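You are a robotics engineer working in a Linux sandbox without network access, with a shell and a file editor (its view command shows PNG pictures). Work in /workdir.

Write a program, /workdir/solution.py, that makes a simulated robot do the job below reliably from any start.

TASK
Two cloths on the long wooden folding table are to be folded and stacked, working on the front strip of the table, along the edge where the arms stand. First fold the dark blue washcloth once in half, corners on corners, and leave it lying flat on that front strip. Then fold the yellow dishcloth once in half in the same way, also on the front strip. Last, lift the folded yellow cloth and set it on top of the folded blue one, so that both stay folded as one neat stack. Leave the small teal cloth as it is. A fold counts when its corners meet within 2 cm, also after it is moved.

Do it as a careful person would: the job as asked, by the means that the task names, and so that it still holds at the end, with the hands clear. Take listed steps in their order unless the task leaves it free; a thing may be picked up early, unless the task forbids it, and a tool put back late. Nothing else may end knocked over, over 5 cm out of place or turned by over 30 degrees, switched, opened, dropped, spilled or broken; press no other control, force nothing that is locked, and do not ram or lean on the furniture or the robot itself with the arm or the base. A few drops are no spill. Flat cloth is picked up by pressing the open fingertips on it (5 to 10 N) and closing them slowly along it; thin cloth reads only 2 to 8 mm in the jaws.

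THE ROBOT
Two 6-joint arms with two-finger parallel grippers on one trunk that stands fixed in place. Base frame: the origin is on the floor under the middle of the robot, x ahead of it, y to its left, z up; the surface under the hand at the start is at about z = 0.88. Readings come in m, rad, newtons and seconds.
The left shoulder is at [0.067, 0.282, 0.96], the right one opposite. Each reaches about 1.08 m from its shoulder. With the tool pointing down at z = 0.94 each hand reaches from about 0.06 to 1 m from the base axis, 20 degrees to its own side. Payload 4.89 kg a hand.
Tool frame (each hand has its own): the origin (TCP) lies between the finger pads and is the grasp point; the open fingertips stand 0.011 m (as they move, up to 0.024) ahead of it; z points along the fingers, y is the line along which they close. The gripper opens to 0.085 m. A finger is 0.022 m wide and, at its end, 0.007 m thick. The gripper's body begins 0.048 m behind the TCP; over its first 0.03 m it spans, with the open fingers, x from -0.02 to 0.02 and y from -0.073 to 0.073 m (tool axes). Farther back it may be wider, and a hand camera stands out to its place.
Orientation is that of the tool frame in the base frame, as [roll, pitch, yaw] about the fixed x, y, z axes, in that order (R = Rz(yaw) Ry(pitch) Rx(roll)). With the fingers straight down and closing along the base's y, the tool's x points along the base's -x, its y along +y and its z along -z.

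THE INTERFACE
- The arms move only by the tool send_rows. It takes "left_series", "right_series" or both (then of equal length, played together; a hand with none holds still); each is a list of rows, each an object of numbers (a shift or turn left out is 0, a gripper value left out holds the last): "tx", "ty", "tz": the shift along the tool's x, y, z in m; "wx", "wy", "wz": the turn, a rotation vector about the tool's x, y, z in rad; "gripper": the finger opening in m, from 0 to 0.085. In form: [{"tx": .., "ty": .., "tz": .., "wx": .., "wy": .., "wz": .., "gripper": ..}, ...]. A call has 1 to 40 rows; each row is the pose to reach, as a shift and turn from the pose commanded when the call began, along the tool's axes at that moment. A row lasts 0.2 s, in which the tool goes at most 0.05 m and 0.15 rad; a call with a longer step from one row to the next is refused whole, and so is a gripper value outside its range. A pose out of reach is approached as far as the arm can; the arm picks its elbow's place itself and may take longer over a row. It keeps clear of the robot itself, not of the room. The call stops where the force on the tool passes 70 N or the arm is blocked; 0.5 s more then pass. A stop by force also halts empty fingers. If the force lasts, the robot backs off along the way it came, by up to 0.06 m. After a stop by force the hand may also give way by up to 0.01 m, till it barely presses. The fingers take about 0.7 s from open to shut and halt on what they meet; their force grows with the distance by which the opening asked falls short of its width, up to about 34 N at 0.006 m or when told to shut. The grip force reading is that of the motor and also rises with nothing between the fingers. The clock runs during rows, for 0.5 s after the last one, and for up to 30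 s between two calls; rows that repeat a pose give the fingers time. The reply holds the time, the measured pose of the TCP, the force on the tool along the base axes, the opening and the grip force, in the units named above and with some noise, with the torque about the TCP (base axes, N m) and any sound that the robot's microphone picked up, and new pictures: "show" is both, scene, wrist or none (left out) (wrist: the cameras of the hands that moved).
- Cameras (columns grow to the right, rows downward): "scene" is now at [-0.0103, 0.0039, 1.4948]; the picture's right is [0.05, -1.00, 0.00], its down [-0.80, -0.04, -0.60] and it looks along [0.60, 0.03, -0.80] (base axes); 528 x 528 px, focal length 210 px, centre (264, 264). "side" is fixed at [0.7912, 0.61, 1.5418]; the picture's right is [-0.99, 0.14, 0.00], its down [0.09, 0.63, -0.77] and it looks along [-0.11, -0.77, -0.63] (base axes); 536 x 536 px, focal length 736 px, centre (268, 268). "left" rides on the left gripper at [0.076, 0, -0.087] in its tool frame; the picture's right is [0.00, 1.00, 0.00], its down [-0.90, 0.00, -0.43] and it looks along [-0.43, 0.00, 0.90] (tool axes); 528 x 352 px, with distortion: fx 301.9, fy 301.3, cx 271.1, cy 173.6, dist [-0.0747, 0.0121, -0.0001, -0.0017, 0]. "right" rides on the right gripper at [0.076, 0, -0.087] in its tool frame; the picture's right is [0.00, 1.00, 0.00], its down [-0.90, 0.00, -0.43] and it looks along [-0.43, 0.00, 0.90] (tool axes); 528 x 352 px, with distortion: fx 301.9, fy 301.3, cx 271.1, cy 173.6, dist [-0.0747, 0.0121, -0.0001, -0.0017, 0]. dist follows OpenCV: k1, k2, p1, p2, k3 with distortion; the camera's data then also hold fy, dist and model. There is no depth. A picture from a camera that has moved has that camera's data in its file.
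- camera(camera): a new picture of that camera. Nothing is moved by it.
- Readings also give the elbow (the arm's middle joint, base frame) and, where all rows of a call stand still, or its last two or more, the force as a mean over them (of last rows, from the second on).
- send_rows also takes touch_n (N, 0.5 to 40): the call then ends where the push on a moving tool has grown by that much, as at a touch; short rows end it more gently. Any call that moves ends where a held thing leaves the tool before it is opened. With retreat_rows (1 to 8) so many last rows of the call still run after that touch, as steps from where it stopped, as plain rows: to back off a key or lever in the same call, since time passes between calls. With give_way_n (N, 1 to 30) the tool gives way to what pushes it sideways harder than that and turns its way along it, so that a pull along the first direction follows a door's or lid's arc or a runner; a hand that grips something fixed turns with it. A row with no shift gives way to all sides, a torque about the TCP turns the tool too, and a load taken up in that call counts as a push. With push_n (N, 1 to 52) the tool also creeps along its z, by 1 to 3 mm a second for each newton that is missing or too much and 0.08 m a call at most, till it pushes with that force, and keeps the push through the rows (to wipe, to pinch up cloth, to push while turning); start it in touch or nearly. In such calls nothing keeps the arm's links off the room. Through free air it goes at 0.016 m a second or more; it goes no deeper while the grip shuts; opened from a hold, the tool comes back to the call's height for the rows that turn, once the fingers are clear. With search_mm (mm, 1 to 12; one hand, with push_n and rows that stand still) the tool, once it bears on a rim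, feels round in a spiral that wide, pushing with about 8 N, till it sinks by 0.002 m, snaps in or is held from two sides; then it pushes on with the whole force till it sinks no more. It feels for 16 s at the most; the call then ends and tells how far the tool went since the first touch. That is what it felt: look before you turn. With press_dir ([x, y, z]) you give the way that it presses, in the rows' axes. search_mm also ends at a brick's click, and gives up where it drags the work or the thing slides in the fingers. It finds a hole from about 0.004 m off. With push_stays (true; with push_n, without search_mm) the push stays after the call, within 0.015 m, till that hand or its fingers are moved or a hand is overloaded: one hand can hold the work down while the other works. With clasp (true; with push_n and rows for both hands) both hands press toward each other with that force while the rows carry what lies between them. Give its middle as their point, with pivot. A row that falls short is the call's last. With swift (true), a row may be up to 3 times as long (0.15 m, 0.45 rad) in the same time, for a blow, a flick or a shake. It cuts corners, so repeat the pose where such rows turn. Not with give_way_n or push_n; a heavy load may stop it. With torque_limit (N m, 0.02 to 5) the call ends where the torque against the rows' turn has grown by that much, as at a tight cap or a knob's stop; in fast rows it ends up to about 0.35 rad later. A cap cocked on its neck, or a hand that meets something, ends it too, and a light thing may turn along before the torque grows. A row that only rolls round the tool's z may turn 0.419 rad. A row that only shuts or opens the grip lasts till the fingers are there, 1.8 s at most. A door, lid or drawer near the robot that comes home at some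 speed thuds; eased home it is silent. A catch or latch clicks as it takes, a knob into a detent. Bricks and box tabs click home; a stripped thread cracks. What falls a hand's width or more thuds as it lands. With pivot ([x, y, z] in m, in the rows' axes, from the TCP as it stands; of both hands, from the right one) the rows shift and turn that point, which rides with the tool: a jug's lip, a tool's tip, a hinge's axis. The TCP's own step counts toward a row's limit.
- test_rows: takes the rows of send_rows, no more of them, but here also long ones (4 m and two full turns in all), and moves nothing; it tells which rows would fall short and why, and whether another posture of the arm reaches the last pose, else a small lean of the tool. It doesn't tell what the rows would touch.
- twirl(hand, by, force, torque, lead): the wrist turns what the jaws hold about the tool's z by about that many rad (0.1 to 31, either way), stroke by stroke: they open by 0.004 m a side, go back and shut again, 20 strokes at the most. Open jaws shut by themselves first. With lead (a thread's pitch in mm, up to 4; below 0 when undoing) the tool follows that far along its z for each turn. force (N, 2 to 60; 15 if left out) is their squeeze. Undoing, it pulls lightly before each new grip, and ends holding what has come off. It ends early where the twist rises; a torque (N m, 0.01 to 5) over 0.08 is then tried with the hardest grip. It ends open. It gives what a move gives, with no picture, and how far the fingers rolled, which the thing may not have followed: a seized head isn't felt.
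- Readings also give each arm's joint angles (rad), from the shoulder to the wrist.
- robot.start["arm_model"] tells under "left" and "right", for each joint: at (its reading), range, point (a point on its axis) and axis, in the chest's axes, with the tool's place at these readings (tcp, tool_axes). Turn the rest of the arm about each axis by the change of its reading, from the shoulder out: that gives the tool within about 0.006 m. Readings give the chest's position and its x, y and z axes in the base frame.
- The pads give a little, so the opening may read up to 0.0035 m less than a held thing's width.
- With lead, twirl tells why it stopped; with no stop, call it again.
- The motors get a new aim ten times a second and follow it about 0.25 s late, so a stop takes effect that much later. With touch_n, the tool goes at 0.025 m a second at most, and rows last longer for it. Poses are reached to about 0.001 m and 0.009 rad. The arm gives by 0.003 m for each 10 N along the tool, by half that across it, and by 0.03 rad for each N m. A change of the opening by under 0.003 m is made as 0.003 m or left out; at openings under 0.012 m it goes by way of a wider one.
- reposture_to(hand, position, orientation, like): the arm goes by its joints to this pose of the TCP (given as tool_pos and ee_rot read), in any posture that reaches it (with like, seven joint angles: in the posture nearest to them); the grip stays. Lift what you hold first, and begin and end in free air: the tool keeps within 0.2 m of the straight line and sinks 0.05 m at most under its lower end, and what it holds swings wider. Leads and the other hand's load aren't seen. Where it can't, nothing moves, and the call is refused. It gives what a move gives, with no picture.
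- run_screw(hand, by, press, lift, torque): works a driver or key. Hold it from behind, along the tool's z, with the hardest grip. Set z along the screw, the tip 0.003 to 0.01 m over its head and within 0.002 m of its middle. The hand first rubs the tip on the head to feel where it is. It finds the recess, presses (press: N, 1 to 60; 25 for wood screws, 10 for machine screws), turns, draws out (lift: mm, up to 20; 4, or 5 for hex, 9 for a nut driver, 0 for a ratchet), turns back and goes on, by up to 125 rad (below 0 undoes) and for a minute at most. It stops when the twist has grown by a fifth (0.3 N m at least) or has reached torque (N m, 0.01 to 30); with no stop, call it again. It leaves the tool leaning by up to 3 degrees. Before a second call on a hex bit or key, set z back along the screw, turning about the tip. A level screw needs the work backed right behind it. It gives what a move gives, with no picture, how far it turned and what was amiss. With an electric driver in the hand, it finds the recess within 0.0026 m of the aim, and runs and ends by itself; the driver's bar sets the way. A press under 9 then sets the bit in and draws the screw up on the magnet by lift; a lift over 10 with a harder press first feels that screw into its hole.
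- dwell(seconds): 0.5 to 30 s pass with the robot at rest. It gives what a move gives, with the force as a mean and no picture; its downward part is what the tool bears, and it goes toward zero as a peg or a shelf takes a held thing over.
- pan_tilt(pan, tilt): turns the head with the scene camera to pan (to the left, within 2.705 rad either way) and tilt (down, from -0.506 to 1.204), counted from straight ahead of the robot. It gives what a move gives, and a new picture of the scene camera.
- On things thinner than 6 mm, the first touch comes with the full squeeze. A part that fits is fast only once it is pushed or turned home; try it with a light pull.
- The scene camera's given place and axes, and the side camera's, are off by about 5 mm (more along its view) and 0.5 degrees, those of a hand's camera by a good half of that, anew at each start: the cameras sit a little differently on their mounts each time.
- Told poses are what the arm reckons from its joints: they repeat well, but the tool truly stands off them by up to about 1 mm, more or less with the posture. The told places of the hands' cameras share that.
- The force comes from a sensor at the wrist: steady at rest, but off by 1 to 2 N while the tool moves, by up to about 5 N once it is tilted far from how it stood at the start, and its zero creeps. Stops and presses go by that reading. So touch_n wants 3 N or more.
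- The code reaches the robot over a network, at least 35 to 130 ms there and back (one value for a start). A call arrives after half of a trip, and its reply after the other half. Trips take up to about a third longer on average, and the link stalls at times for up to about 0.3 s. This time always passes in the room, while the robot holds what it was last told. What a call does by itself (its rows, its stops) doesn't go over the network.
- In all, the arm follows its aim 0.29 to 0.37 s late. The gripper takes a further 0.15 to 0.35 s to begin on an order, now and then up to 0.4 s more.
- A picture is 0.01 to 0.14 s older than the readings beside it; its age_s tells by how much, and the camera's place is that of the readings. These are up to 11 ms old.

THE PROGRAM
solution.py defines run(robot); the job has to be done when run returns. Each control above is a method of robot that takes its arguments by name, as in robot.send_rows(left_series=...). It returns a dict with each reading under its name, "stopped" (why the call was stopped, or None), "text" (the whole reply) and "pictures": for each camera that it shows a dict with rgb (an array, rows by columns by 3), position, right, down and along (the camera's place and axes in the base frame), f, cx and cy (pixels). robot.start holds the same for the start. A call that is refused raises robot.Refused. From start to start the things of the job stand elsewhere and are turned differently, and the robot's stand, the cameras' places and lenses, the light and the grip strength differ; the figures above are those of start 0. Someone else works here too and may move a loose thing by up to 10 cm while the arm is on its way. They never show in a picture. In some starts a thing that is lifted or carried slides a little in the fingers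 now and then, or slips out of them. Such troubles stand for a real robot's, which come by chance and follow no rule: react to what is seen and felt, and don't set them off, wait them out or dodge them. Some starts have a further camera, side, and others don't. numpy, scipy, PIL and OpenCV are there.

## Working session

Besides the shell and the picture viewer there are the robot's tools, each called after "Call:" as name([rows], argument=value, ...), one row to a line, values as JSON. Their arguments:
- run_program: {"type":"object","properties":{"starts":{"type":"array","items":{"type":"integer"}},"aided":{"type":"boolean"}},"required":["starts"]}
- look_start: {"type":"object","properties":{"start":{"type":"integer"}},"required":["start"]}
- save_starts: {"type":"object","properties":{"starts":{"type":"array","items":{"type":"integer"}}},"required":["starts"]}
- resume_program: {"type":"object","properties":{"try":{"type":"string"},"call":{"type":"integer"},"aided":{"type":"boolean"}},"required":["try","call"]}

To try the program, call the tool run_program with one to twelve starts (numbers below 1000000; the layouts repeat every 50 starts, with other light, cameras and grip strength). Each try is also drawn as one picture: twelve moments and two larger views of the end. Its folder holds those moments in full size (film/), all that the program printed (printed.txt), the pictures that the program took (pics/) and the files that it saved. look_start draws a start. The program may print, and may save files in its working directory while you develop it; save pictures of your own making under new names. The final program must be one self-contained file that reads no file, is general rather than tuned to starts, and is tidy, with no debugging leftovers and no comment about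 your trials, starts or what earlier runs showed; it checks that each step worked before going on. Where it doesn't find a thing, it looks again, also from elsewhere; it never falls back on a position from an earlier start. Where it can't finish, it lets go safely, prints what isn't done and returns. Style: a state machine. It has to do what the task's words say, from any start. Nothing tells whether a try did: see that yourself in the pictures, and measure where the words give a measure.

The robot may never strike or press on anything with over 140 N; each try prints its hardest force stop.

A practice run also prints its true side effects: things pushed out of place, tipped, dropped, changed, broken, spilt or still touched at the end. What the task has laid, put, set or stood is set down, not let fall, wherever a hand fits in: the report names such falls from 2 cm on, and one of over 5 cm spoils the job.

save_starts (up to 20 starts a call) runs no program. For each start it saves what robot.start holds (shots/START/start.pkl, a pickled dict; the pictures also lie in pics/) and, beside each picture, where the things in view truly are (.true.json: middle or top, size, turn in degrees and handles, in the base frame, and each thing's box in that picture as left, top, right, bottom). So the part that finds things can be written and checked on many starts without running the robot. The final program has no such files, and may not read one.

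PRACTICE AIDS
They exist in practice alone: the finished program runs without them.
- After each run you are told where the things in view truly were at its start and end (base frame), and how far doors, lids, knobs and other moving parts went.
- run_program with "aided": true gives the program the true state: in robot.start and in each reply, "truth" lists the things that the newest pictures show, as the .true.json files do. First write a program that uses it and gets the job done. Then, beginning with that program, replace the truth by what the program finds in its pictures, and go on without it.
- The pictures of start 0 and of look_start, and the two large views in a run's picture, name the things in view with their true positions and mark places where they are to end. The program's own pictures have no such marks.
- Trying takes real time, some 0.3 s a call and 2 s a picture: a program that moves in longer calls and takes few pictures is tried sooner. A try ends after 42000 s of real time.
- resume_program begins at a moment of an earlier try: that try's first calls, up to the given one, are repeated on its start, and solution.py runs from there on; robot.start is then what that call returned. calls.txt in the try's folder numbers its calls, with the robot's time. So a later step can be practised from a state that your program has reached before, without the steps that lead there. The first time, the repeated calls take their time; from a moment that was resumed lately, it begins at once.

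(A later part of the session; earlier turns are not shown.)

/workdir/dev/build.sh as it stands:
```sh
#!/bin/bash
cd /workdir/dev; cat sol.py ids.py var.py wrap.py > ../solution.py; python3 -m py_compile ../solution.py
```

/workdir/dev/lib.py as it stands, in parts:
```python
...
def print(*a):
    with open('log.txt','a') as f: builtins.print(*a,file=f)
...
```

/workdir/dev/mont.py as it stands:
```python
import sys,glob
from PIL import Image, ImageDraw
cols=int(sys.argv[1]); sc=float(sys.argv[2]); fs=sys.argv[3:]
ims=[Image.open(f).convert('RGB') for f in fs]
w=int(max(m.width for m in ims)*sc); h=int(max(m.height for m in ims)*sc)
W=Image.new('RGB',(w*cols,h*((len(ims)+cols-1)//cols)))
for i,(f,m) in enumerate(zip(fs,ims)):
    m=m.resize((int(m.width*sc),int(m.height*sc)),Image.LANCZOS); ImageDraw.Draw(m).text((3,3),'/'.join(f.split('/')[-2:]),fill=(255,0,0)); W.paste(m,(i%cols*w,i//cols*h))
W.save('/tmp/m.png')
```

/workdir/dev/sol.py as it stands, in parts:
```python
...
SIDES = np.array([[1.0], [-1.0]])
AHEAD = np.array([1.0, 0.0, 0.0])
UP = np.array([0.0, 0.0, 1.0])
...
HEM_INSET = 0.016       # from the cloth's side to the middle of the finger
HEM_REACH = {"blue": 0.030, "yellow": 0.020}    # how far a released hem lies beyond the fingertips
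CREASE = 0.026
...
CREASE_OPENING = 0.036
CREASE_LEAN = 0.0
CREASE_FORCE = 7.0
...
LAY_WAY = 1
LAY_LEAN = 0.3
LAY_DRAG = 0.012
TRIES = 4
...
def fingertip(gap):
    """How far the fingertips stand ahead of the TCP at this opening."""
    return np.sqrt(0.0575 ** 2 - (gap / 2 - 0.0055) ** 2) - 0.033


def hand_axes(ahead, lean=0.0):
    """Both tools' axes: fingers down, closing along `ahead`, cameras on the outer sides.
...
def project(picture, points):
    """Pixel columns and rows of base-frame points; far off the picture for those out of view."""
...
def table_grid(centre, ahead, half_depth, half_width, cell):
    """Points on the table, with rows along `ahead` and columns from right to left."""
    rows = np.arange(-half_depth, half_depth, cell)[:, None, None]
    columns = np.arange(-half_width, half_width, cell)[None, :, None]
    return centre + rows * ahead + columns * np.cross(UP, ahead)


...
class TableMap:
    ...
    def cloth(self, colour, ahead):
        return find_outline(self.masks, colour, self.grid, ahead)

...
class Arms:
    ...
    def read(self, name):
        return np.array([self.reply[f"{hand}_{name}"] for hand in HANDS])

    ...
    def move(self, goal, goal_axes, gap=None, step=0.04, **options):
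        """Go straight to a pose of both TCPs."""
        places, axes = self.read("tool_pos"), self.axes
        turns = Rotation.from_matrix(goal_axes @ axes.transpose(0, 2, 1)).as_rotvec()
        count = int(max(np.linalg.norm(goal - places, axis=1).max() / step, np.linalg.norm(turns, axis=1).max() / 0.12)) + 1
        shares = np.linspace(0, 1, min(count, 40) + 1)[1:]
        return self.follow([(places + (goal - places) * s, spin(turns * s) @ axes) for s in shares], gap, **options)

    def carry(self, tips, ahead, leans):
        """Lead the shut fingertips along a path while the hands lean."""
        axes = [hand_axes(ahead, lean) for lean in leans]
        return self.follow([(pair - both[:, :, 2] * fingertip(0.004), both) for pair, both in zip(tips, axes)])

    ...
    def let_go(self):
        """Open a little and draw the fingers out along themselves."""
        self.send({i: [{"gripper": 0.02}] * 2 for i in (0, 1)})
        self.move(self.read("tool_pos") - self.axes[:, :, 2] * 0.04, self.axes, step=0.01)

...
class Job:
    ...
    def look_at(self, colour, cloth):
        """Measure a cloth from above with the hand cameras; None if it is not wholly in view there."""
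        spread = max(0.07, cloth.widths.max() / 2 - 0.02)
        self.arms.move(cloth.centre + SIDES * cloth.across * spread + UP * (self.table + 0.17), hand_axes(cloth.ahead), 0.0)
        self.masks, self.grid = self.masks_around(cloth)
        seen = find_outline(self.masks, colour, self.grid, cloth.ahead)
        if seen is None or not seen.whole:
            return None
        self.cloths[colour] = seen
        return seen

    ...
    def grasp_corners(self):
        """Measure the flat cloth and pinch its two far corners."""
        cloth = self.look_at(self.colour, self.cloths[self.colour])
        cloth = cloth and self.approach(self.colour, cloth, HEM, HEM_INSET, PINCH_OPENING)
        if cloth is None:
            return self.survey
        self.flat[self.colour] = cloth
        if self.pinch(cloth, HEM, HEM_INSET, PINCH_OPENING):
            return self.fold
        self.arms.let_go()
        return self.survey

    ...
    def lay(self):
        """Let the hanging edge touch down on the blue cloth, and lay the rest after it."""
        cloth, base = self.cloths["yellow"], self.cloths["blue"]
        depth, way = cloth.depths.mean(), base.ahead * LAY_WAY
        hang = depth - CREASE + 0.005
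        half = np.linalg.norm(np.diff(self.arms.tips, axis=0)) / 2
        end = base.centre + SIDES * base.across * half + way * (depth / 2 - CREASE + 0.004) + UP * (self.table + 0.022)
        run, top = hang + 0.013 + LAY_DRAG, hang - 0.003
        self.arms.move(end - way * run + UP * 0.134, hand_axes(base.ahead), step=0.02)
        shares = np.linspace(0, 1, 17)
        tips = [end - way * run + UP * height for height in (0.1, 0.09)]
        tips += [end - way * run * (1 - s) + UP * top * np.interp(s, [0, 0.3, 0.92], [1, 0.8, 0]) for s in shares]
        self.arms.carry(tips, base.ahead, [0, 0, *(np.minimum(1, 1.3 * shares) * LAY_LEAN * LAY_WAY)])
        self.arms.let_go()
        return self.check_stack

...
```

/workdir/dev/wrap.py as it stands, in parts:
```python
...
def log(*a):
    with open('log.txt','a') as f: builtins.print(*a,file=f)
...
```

```bash
cd /workdir/dev; cat > rep.py <<'E'
import sys,glob,pickle,re,numpy as np
for d in sorted(glob.glob(f'/workdir/runs/{sys.argv[1]}*'),key=lambda p:(p.split('/')[-1][:3],int(re.findall(r'start(\d+)',p)[0]))):
    R=pickle.load(open(d+'/rec.pkl','rb')); print(d.split('/')[-1],{k:v for k,v in R[0].items() if k!='what'}, 'off',next((r['off'] for r in R if 'off' in r),None), open(d+'/printed.txt').read().strip()[:200])
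    for r in R[1:]:
        if 'depths' not in r: print('   ',r); continue
        T=np.array(r.get('true',np.zeros((4,3))))[:,:2]; n=np.array(r['near']); f=np.array(r['far'])
        if r['state']=='grasp_corners':
            if '-v' in sys.argv: print('   ',r['what'][:4],r['colour'][:4],'near err',(n-T[[0,1]]).tolist(),'far err',(f-T[[3,2]]).tolist(),r['depths'],r['widths'],r['fill'])
        elif r['what']=='look_at' and r['state'].startswith('check'):
            print('   ',r['state'],r['colour'][:4],'D',r['depths'],'W',r['widths'],'fill',r['fill'],'gap',r.get('gap'),np.linalg.norm(r.get('gap',[[0]]),axis=1).round(),'top',r.get('top'))
    L=open(d+'/log.txt').read().split('STATE ')
    o=[]
    for s in L[1:]:
        nm=s.split()[0]; G=re.findall(r'g=(-?[\d.]+) gf=\S+ \|.*g=(-?[\d.]+)',s)
        if nm in('grasp_corners','grasp_crease','lift') and G: o.append(f"{nm.replace('grasp_','')}:{G[-1][0]}/{G[-1][1]}")
        elif nm in('fold','lay') and len(G)>2: o.append(f"{nm}:{G[-3][0]}/{G[-3][1]}")
        elif not nm.startswith('check'): o.append(nm[:5])
        if 'STOP' in s: o.append('STOP['+re.findall('STOP (.*)',s)[0][:70]+']')
    print('    ',' '.join(o))
E
python3 rep.py 008 -v; ls ../runs/008_start4/*.png | xargs -n1 basename | tr '\n' ' '
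```

```text
008_start0 {'id': 0} off [-0.8, -0.6] 
    look blue near err [[2, -2], [4, 4]] far err [[0, -4], [-1, 2]] [197, 194] [192, 191] 0.941
    appr blue near err [[2, -2], [4, 4]] far err [[-2, -4], [0, 1]] [195, 195] [192, 192] 0.0
    check_fold blue D [97, 97] W [191, 196] fill 0.932 gap [[7, 3, 8], [1, 5, 13]] [11. 14.] top 0.896
    look yell near err [[2, 0], [2, 3]] far err [[0, -3], [-1, 0]] [196, 194] [164, 165] 0.957
    appr yell near err [[2, 0], [2, 3]] far err [[0, -3], [1, -1]] [196, 196] [164, 165] 0.0
    check_fold yell D [93, 96] W [165, 170] fill 0.912 gap [[0, 2, 9], [-8, 7, 9]] [ 9. 14.] top 0.893
    check_stack yell D [80, 89] W [159, 158] fill 0.873 gap [[5, 4, 10], [-10, 7, 10]] [12. 16.] top 0.912
     surve corners:4.0/3.5 fold:3.5/3.3 surve slide surve corners:3.3/3.5 fold:2.4/2.4 surve crease:3.5/3.3 lift:3.5/3.3 lay:3.5/3.3
008_start1 {'id': 1, 'CREASE_LEAN': 0.09} off [1.6, -1.2] 
    look blue near err [[5, 3], [5, 1]] far err [[-3, 1], [3, -2]] [191, 196] [200, 200] 0.935
    appr blue near err [[5, 3], [5, 1]] far err [[-2, 1], [1, -1]] [193, 195] [200, 200] 0.0
    check_fold blue D [95, 99] W [197, 204] fill 0.932 gap [[3, 1, 8], [-1, 2, 13]] [ 9. 13.] top 0.896
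    look yell near err [[3, 4], [5, -2]] far err [[-2, 3], [5, -3]] [193, 196] [173, 173] 0.939
    appr yell near err [[3, 4], [5, -2]] far err [[-1, 4], [4, -3]] [194, 195] [173, 174] 0.0
    check_fold yell D [92, 96] W [174, 178] fill 0.903 gap [[2, -1, 10], [-3, 3, 8]] [10.  9.] top 0.892
    check_stack yell D [82, 89] W [166, 171] fill 0.872 gap [[4, 1, 10], [-3, 5, 9]] [11. 11.] top 0.913
     surve corners:3.5/4.5 fold:2.7/4.5 surve slide surve corners:2.0/2.0 fold:2.0/2.0 surve crease:4.0/2.7 lift:4.0/2.7 lay:4.0/2.7
008_start2 {'id': 2, 'CREASE_STAY': -1.0} off [1.2, -1.7] 
    look blue near err [[6, -5], [3, -2]] far err [[-2, -8], [3, -5]] [191, 199] [195, 194] 0.938
    appr blue near err [[6, -5], [3, -2]] far err [[-1, -6], [2, -3]] [192, 197] [195, 195] 0.0
    check_fold blue D [96, 101] W [193, 199] fill 0.927 gap [[-1, -1, 13], [-2, 0, 13]] [13. 13.] top 0.896
    look yell near err [[3, -4], [3, -3]] far err [[-1, -5], [5, -6]] [192, 198] [168, 168] 0.937
    appr yell near err [[3, -4], [3, -3]] far err [[0, -4], [4, -5]] [193, 197] [168, 168] 0.0
    check_fold yell D [89, 94] W [170, 173] fill 0.899 gap [[4, -1, 11], [1, 3, 9]] [12. 10.] top 0.892
    check_stack yell D [78, 91] W [163, 166] fill 0.851 gap [[4, -5, 11], [9, 0, 8]] [13. 12.] top 0.909
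     surve corners:3.9/3.3 fold:3.6/3.3 surve slide surve corners:2.1/2.7 fold:2.1/2.4 surve crease:3.6/2.7 lift:3.6/2.7 lay:3.6/2.7
008_start3 {'id': 3, 'CREASE_LEAN': 0.09, 'CREASE_FORCE': 10.0, 'CREASE': 0.03, 'CREASE_OPENING': 0.04} off [-1.7, 3.8] 
    look blue near err [[4, -1], [2, 2]] far err [[1, -3], [-1, -2]] [196, 196] [196, 196] 0.948
    appr blue near err [[4, -1], [2, 2]] far err [[0, -2], [-1, -1]] [195, 196] [196, 196] 0.0
    check_fold blue D [96, 98] W [193, 201] fill 0.931 gap [[5, 0, 8], [2, 3, 13]] [ 9. 13.] top 0.896
    look yell near err [[3, 1], [2, 0]] far err [[1, -2], [-1, -4]] [195, 195] [168, 170] 0.954
    appr yell near err [[3, 1], [2, 0]] far err [[2, -1], [0, -2]] [195, 195] [168, 168] 0.0
    check_fold yell D [95, 100] W [169, 175] fill 0.915 gap [[-3, 1, 9], [-14, 4, 6]] [10. 16.] top 0.893
    check_stack yell D [89, 90] W [161, 165] fill 0.886 gap [[1, -2, 10], [-8, 1, 7]] [10. 11.] top 0.914
     surve corners:3.2/4.0 fold:2.5/3.5 surve slide surve corners:2.7/6.5 fold:2.5/6.0 surve crease:6.7/6.7 lift:6.7/3.5 lay:6.7/3.5
008_start4 {'id': 4, 'CREASE_STAY': 0.0, 'CREASE_LEAN': 0.05} off [-1.2, -0.4] 
    look blue near err [[2, -1], [2, 2]] far err [[1, -3], [-3, -1]] [198, 195] [195, 195] 0.945
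    appr blue near err [[2, -1], [2, 2]] far err [[0, -3], [-1, -1]] [197, 196] [195, 195] 0.0
    check_fold blue D [99, 98] W [193, 197] fill 0.936 gap [[-3, 1, 12], [-5, 1, 12]] [12. 13.] top 0.895
    look yell near err [[1, 1], [1, 0]] far err [[1, -2], [-2, -3]] [197, 194] [168, 169] 0.951
    appr yell near err [[1, 1], [1, 0]] far err [[1, -2], [0, -3]] [196, 196] [168, 168] 0.0
    check_fold yell D [94, 96] W [169, 175] fill 0.91 gap [[-1, 1, 9], [-11, 5, 7]] [ 9. 14.] top 0.893
    check_stack yell D [87, 92] W [156, 162] fill 0.903 gap [[3, 0, 10], [-37, -11, 4]] [10. 39.] top 0.912
     surve corners:4.8/3.6 fold:4.4/3.6 surve slide surve corners:2.0/2.0 fold:2.0/2.0 surve crease:6.4/2.4 lift:6.0/2.4 lay:6.4/2.0
008_start7 {'id': 7} off [-1.2, 0.2] 
    look blue near err [[4, 0], [1, 1]] far err [[0, -2], [-4, -1]] [195, 194] [197, 196] 0.948
    appr blue near err [[4, 0], [1, 1]] far err [[-1, -2], [-3, -2]] [194, 195] [197, 197] 0.0
    check_fold blue D [96, 96] W [198, 202] fill 0.928 gap [[5, -2, 7], [4, 1, 13]] [ 9. 14.] top 0.896
    look yell near err [[2, 2], [1, 0]] far err [[0, 0], [-3, -3]] [195, 193] [170, 171] 0.951
    appr yell near err [[2, 2], [1, 0]] far err [[0, 0], [0, -4]] [194, 195] [170, 171] 0.0
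    check_fold yell D [96, 97] W [171, 176] fill 0.905 gap [[-6, 2, 9], [-12, 4, 8]] [11. 15.] top 0.892
    check_stack yell D [88, 87] W [163, 167] fill 0.861 gap [[-5, 1, 8], [-10, 5, 12]] [ 9. 16.] top 0.912
     surve corners:3.2/5.3 fold:2.7/4.8 surve slide surve corners:2.0/2.0 fold:2.0/2.0 surve crease:3.6/3.2 lift:3.6/3.2 lay:3.6/3.2
film.png v01_scene_survey.png v02_left_grasp_corners.png v03_right_grasp_corners.png v04_left_grasp_corners.png v05_right_grasp_corners.png v06_left_check_fold.png v07_right_check_fold.png v08_scene_survey.png v09_scene_survey.png v10_left_grasp_corners.png v11_right_grasp_corners.png v12_left_grasp_corners.png v13_right_grasp_corners.png v14_left_check_fold.png v15_right_check_fold.png v16_scene_survey.png v17_left_grasp_crease.png v18_right_grasp_crease.png v19_left_grasp_crease.png v20_right_grasp_crease.png v21_left_grasp_crease.png v22_right_grasp_crease.png v23_left_check_stack.png v24_right_check_stack.png 
```

```bash
cd /workdir/runs; python3 ../dev/mont.py 3 1 008_start4/v0[23]*.png 008_start4/v07*.png 008_start4/v1[45]*.png 008_start4/v22*.png 008_start4/v2[34]*.png 008_start7/v24*.png
```

```text
(no output)
```

View /tmp/m.png

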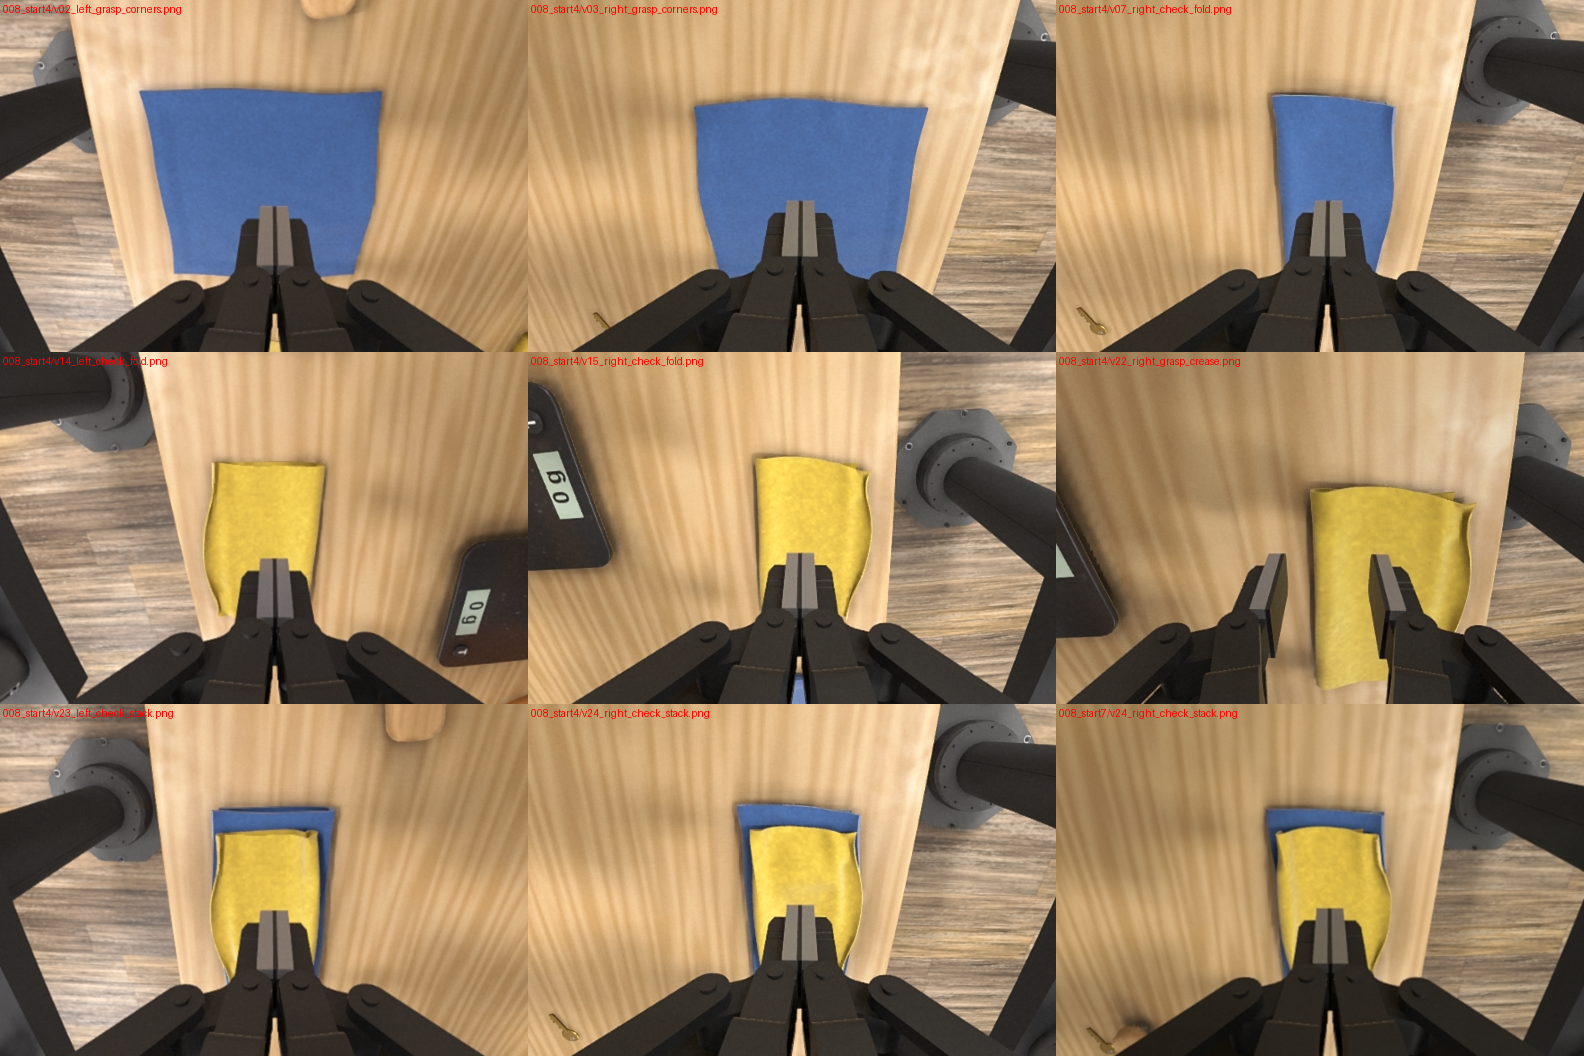

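```bash
cd /workdir/dev; cat > t6.py <<'E'
import pickle,glob,sys
from sol import *
from PIL import Image
def load(f):
    d=pickle.load(open(f,'rb')); d['pic']['rgb']=np.array(Image.open(f[:-3]+'png')); return d
rows=[]
for s in (0,1,2,7):
    row=[]
    R=pickle.load(open(f'../runs/008_start{s}/rec.pkl','rb')); off=R[1]['off']
    for n,c in((2,'blue'),(3,'blue'),(10,'yellow'),(11,'yellow')):
        d=load(glob.glob(f'../runs/008_start{s}/v{n:02d}*.pkl')[0]); pic=d['pic']; C=np.array(d['truth'][c]['own_corners'])
        pic['position']=pic['position']+off[n%2]*0.001*pic['right']
        g=table_grid(C.mean(0)*[1,1,0],AHEAD,0.12,0.12,0.00065)
        im=cv2.remap(pic['rgb'],project(pic,g+UP*0.883),None,1)
        P=((C-g[0,0])[:,1::-1]/0.00065).round().astype(np.int32); cv2.polylines(im,[P],True,(255,0,0),1)
        row.append(im[::-1,::-1])
    rows.append(np.hstack(row))
Image.fromarray(np.vstack(rows)).save('/tmp/m.png')
E
python3 t6.py
```

```text
(no output)
```

View /tmp/m.png

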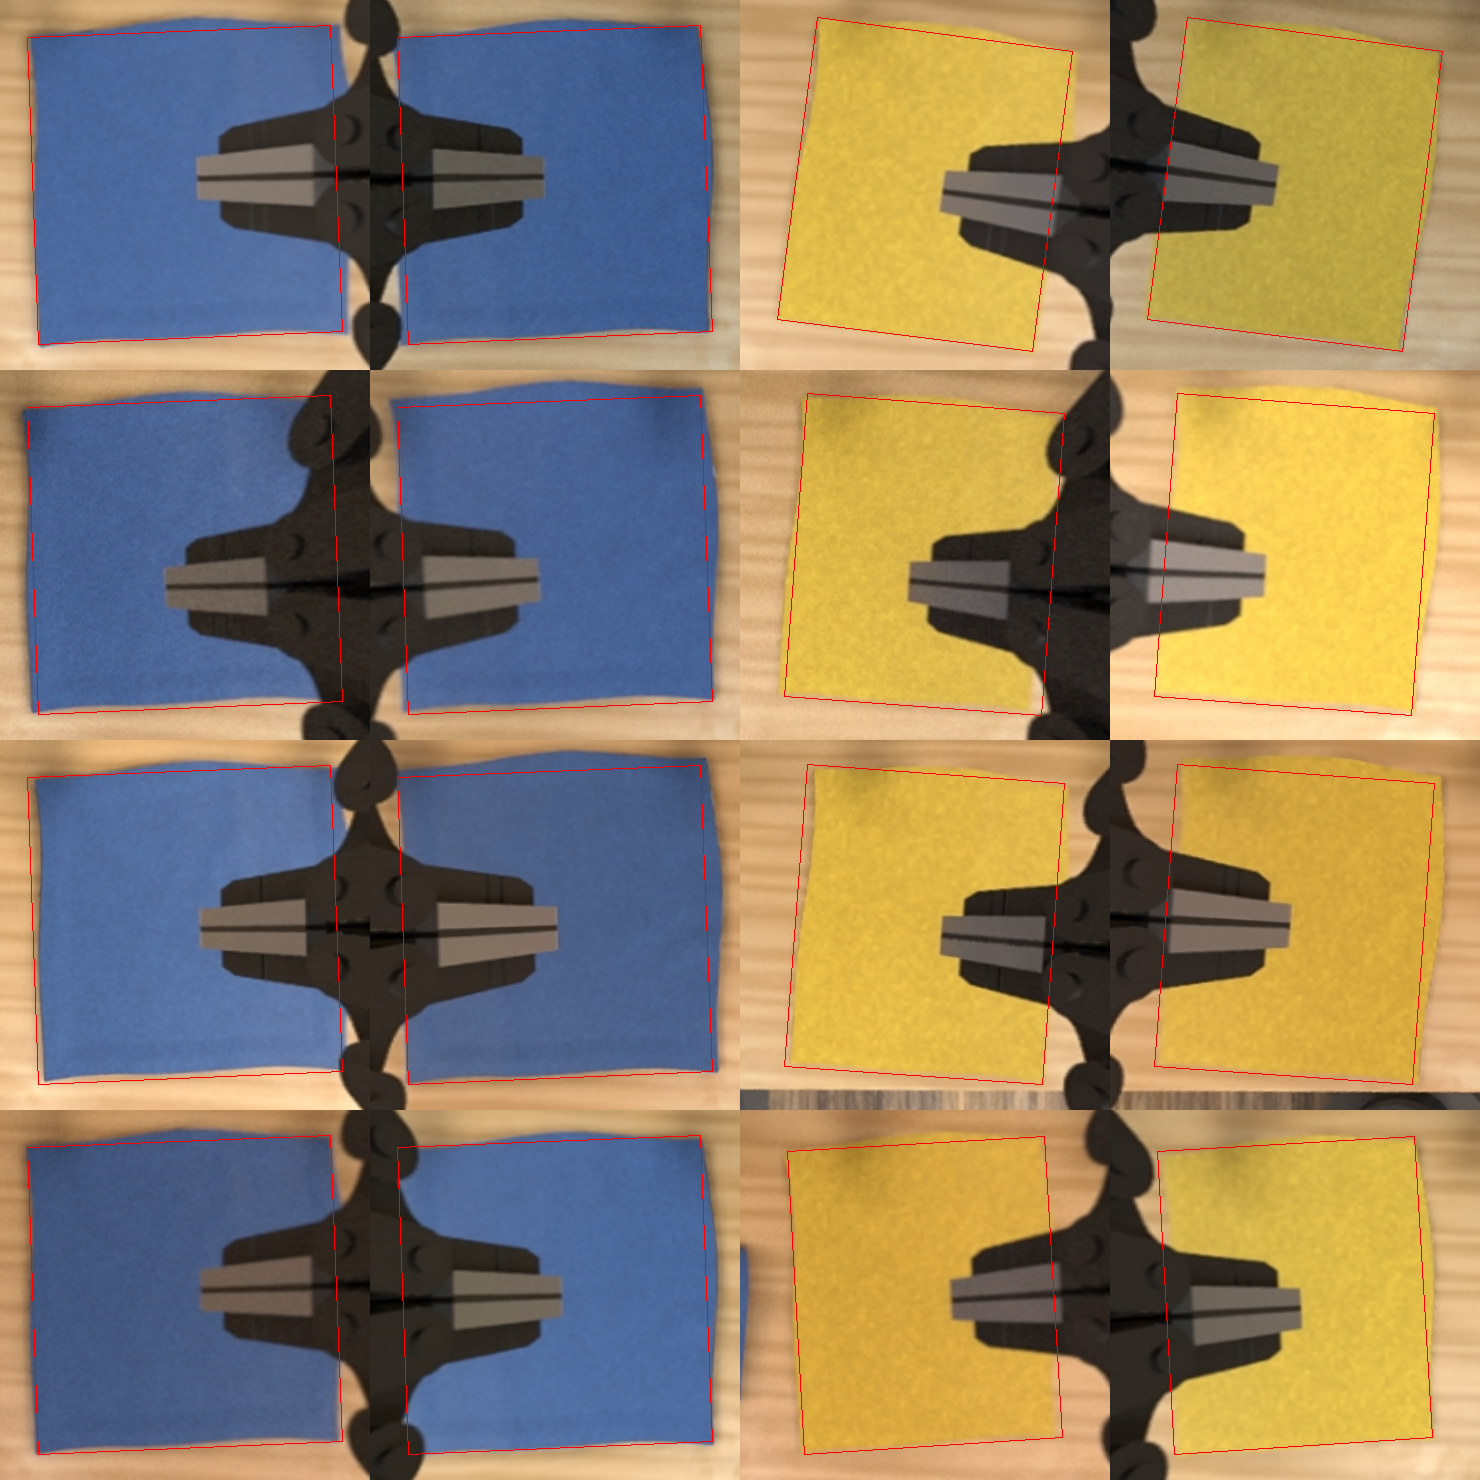

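```bash
cd /workdir/dev; python3 - <<'E'
import pickle,numpy as np,re
for s in (0,1,2,3,4,7):
    R=pickle.load(open(f'../runs/008_start{s}/rec.pkl','rb'))
    for c in('blue','yellow'):
        a=[r for r in R if r.get('colour')==c and r['what']=='approach'][0]; b=[r for r in R if r.get('colour')==c and r['state']=='check_fold'][0]
        A=np.array(a['true']); B=np.array(b['true'])
        print(s,c,'bottom moved',(B-A)[:2,:2].tolist(),'top vs old near',(B[[3,2]]-A[:2]).tolist())
E
grep -A14 "STATE grasp_corners \['fold yellow" ../runs/008_start7/log.txt | grep -v NOTE | cut -c1-150;  grep -A4 "STATE fold \['fold yellow" ../runs/008_start7/log.txt | cut -c1-150; grep -E "yell(shut|arc|done) yell" ../runs/007_start5/log.txt
```

```text
0 blue bottom moved [[2, 0], [0, 0]] top vs old near [[9, 3, 8], [1, 5, 13]]
0 yellow bottom moved [[1, 0], [3, -1]] top vs old near [[1, 2, 9], [-5, 6, 9]]
1 blue bottom moved [[3, 0], [3, 1]] top vs old near [[6, 1, 8], [2, 3, 13]]
1 yellow bottom moved [[2, 0], [4, -1]] top vs old near [[4, -1, 10], [1, 2, 8]]
2 blue bottom moved [[4, 1], [3, 2]] top vs old near [[3, 0, 13], [1, 2, 13]]
2 yellow bottom moved [[2, 0], [1, 1]] top vs old near [[6, -1, 11], [2, 4, 9]]
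3 blue bottom moved [[5, 0], [0, 0]] top vs old near [[10, 0, 8], [2, 3, 13]]
3 yellow bottom moved [[3, 0], [4, 0]] top vs old near [[0, 1, 9], [-10, 4, 6]]
4 blue bottom moved [[3, 0], [3, 1]] top vs old near [[0, 1, 12], [-2, 2, 12]]
4 yellow bottom moved [[5, 1], [3, 1]] top vs old near [[4, 2, 9], [-8, 6, 7]]
7 blue bottom moved [[3, 1], [-1, 1]] top vs old near [[8, -1, 7], [3, 2, 13]]
7 yellow bottom moved [[5, 0], [4, 1]] top vs old near [[-1, 2, 9], [-8, 5, 8]]
STATE grasp_corners ['fold yellow']
   [44.9] move [591, -171, 1051] Fz=0.0 g=0.0 gf=31.9 | [598, -312, 1050] Fz=0.5 g=0.0 gf=29.7 
   [46.9] move [688, -156, 966] Fz=0.7 g=34.0 gf=0.0 | [694, -295, 965] Fz=-0.2 g=34.0 gf=0.1 
   [49.6] move [688, -158, 915] Fz=0.4 g=34.0 gf=0.1 | [696, -296, 915] Fz=-0.4 g=34.0 gf=0.0 
   [51.4] push [687, -158, 905] Fz=2.7 g=34.0 gf=0.0 | [696, -296, 904] Fz=7.0 g=34.3 gf=1.5 
   [53.1] push [687, -158, 905] Fz=6.2 g=34.0 gf=0.1 | [696, -296, 904] Fz=6.8 g=34.0 gf=1.2 
   [54.7] push [679, -158, 906] Fz=6.4 g=12.1 gf=0.1 | [687, -296, 905] Fz=5.7 g=12.4 gf=0.0 
   [56.5] push [674, -159, 906] Fz=6.6 g=2.0 gf=39.5 | [682, -297, 905] Fz=6.2 g=2.0 gf=40.3 
STATE fold ['fold yellow']
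   [61.2] move [506, -166, 916] Fz=0.3 g=2.0 gf=39.4 | [513, -303, 917] Fz=0.8 g=2.0 gf=39.5 
   [62.8] move [506, -166, 916] Fz=0.4 g=20.1 gf=0.0 | [514, -303, 917] Fz=0.6 g=20.1 gf=0.1 
   [64.5] move [486, -168, 951] Fz=0.4 g=20.1 gf=0.1 | [494, -304, 952] Fz=-0.1 g=20.1 gf=0.0 
STATE check_fold ['fold yellow']
STATE fold ['fold yellow']
   [61.2] move [506, -166, 916] Fz=0.3 g=2.0 gf=39.4 | [513, -303, 917] Fz=0.8 g=2.0 gf=39.5 
   [62.8] move [506, -166, 916] Fz=0.4 g=20.1 gf=0.0 | [514, -303, 917] Fz=0.6 g=20.1 gf=0.1 
   [64.5] move [486, -168, 951] Fz=0.4 g=20.1 gf=0.1 | [494, -304, 952] Fz=-0.1 g=20.1 gf=0.0 
STATE check_fold ['fold yellow']
     yellshut yell [[0.461, -0.103, 0.881], [0.464, -0.271, 0.881], [0.639, -0.266, 0.882], [0.635, -0.102, 0.883]] top 0.891 c [0.561, -0.187, 0.882] gap [[174, 1, 2], [175, 5, 1]]
     yellarc yell [[0.457, -0.104, 0.881], [0.467, -0.271, 0.881], [0.498, -0.269, 0.935], [0.495, -0.104, 0.937]] top 0.944 c [0.512, -0.187, 0.897] gap [[38, 0, 56], [31, 2, 54]]
     yellarc yell [[0.457, -0.104, 0.881], [0.467, -0.271, 0.881], [0.486, -0.269, 0.899], [0.481, -0.104, 0.901]] top 0.908 c [0.506, -0.187, 0.885] gap [[24, 0, 20], [19, 2, 18]]
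     yelldone yell [[0.457, -0.104, 0.881], [0.467, -0.271, 0.881], [0.465, -0.269, 0.889], [0.459, -0.104, 0.89]] top 0.892 c [0.503, -0.187, 0.883] gap [[2, 0, 9], [-2, 2, 8]]
```

```bash
cd /workdir/dev; python3 - <<'E'
s=open('sol.py').read()
old=s[s.index("        run, top = hang + 0.013"):s.index("        self.arms.let_go()\n        return self.check_stack")]
new='''        top = hang + LAY_EXTRA
        start = end - way * (top + LAY_DRAG) + UP * top
        axes = hand_axes(base.ahead, LAY_LEAN * LAY_WAY * LAY_EARLY)
        self.arms.move(start + UP * 0.01 - axes[:, :, 2] * fingertip(0.004), axes, step=0.02)
        shares = np.linspace(0, 1, 19)
        tips = [end - way * (top + LAY_DRAG) * (1 - s) + UP * top * max(0.0, 1 - s / 0.92) for s in shares]
        self.arms.carry(tips, base.ahead, LAY_LEAN * LAY_WAY * (LAY_EARLY + (1 - LAY_EARLY) * shares))
'''
s=s.replace(old,new).replace("LAY_LEAN = 0.3\nLAY_DRAG = 0.012","LAY_LEAN = 0.5\nLAY_EARLY = 0.7\nLAY_EXTRA = 0.03\nLAY_DRAG = 0.02").replace('"yellow": 0.020}','"yellow": 0.026}').replace('"blue": 0.030,','"blue": 0.029,')
s=s.replace("spread = max(0.07, cloth.widths.max() / 2 - 0.02)\n        self.arms.move(cloth.centre + SIDES * cloth.across * spread","self.arms.move(cloth.centre + SIDES * cloth.across * 0.068")
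open('sol.py','w').write(s)
E
cat > var.py <<'E'
GOOD=dict(CREASE_LEAN=0.05,CREASE_FORCE=9.5,CREASE=0.03,CREASE_OPENING=0.04)
GOOD0=dict(CREASE_LEAN=0.0,CREASE_FORCE=9.5,CREASE=0.03,CREASE_OPENING=0.04)
BAD=dict(CREASE_LEAN=-0.1,CREASE_FORCE=7.0,CREASE=0.026,CREASE_OPENING=0.036)
VARIANTS={8:dict(GOOD),9:dict(GOOD,LAY_WAY=-1),10:dict(GOOD0,HEM_INSET=0.02),11:dict(GOOD0,LAY_WAY=-1,HEM_INSET=0.02),12:dict(BAD),13:dict(BAD,LAY_WAY=-1),14:dict(BAD,HEM_INSET=0.02),15:dict(BAD,LAY_WAY=-1,HEM_INSET=0.02)}
E
./build.sh
```

```text
(no output)
```

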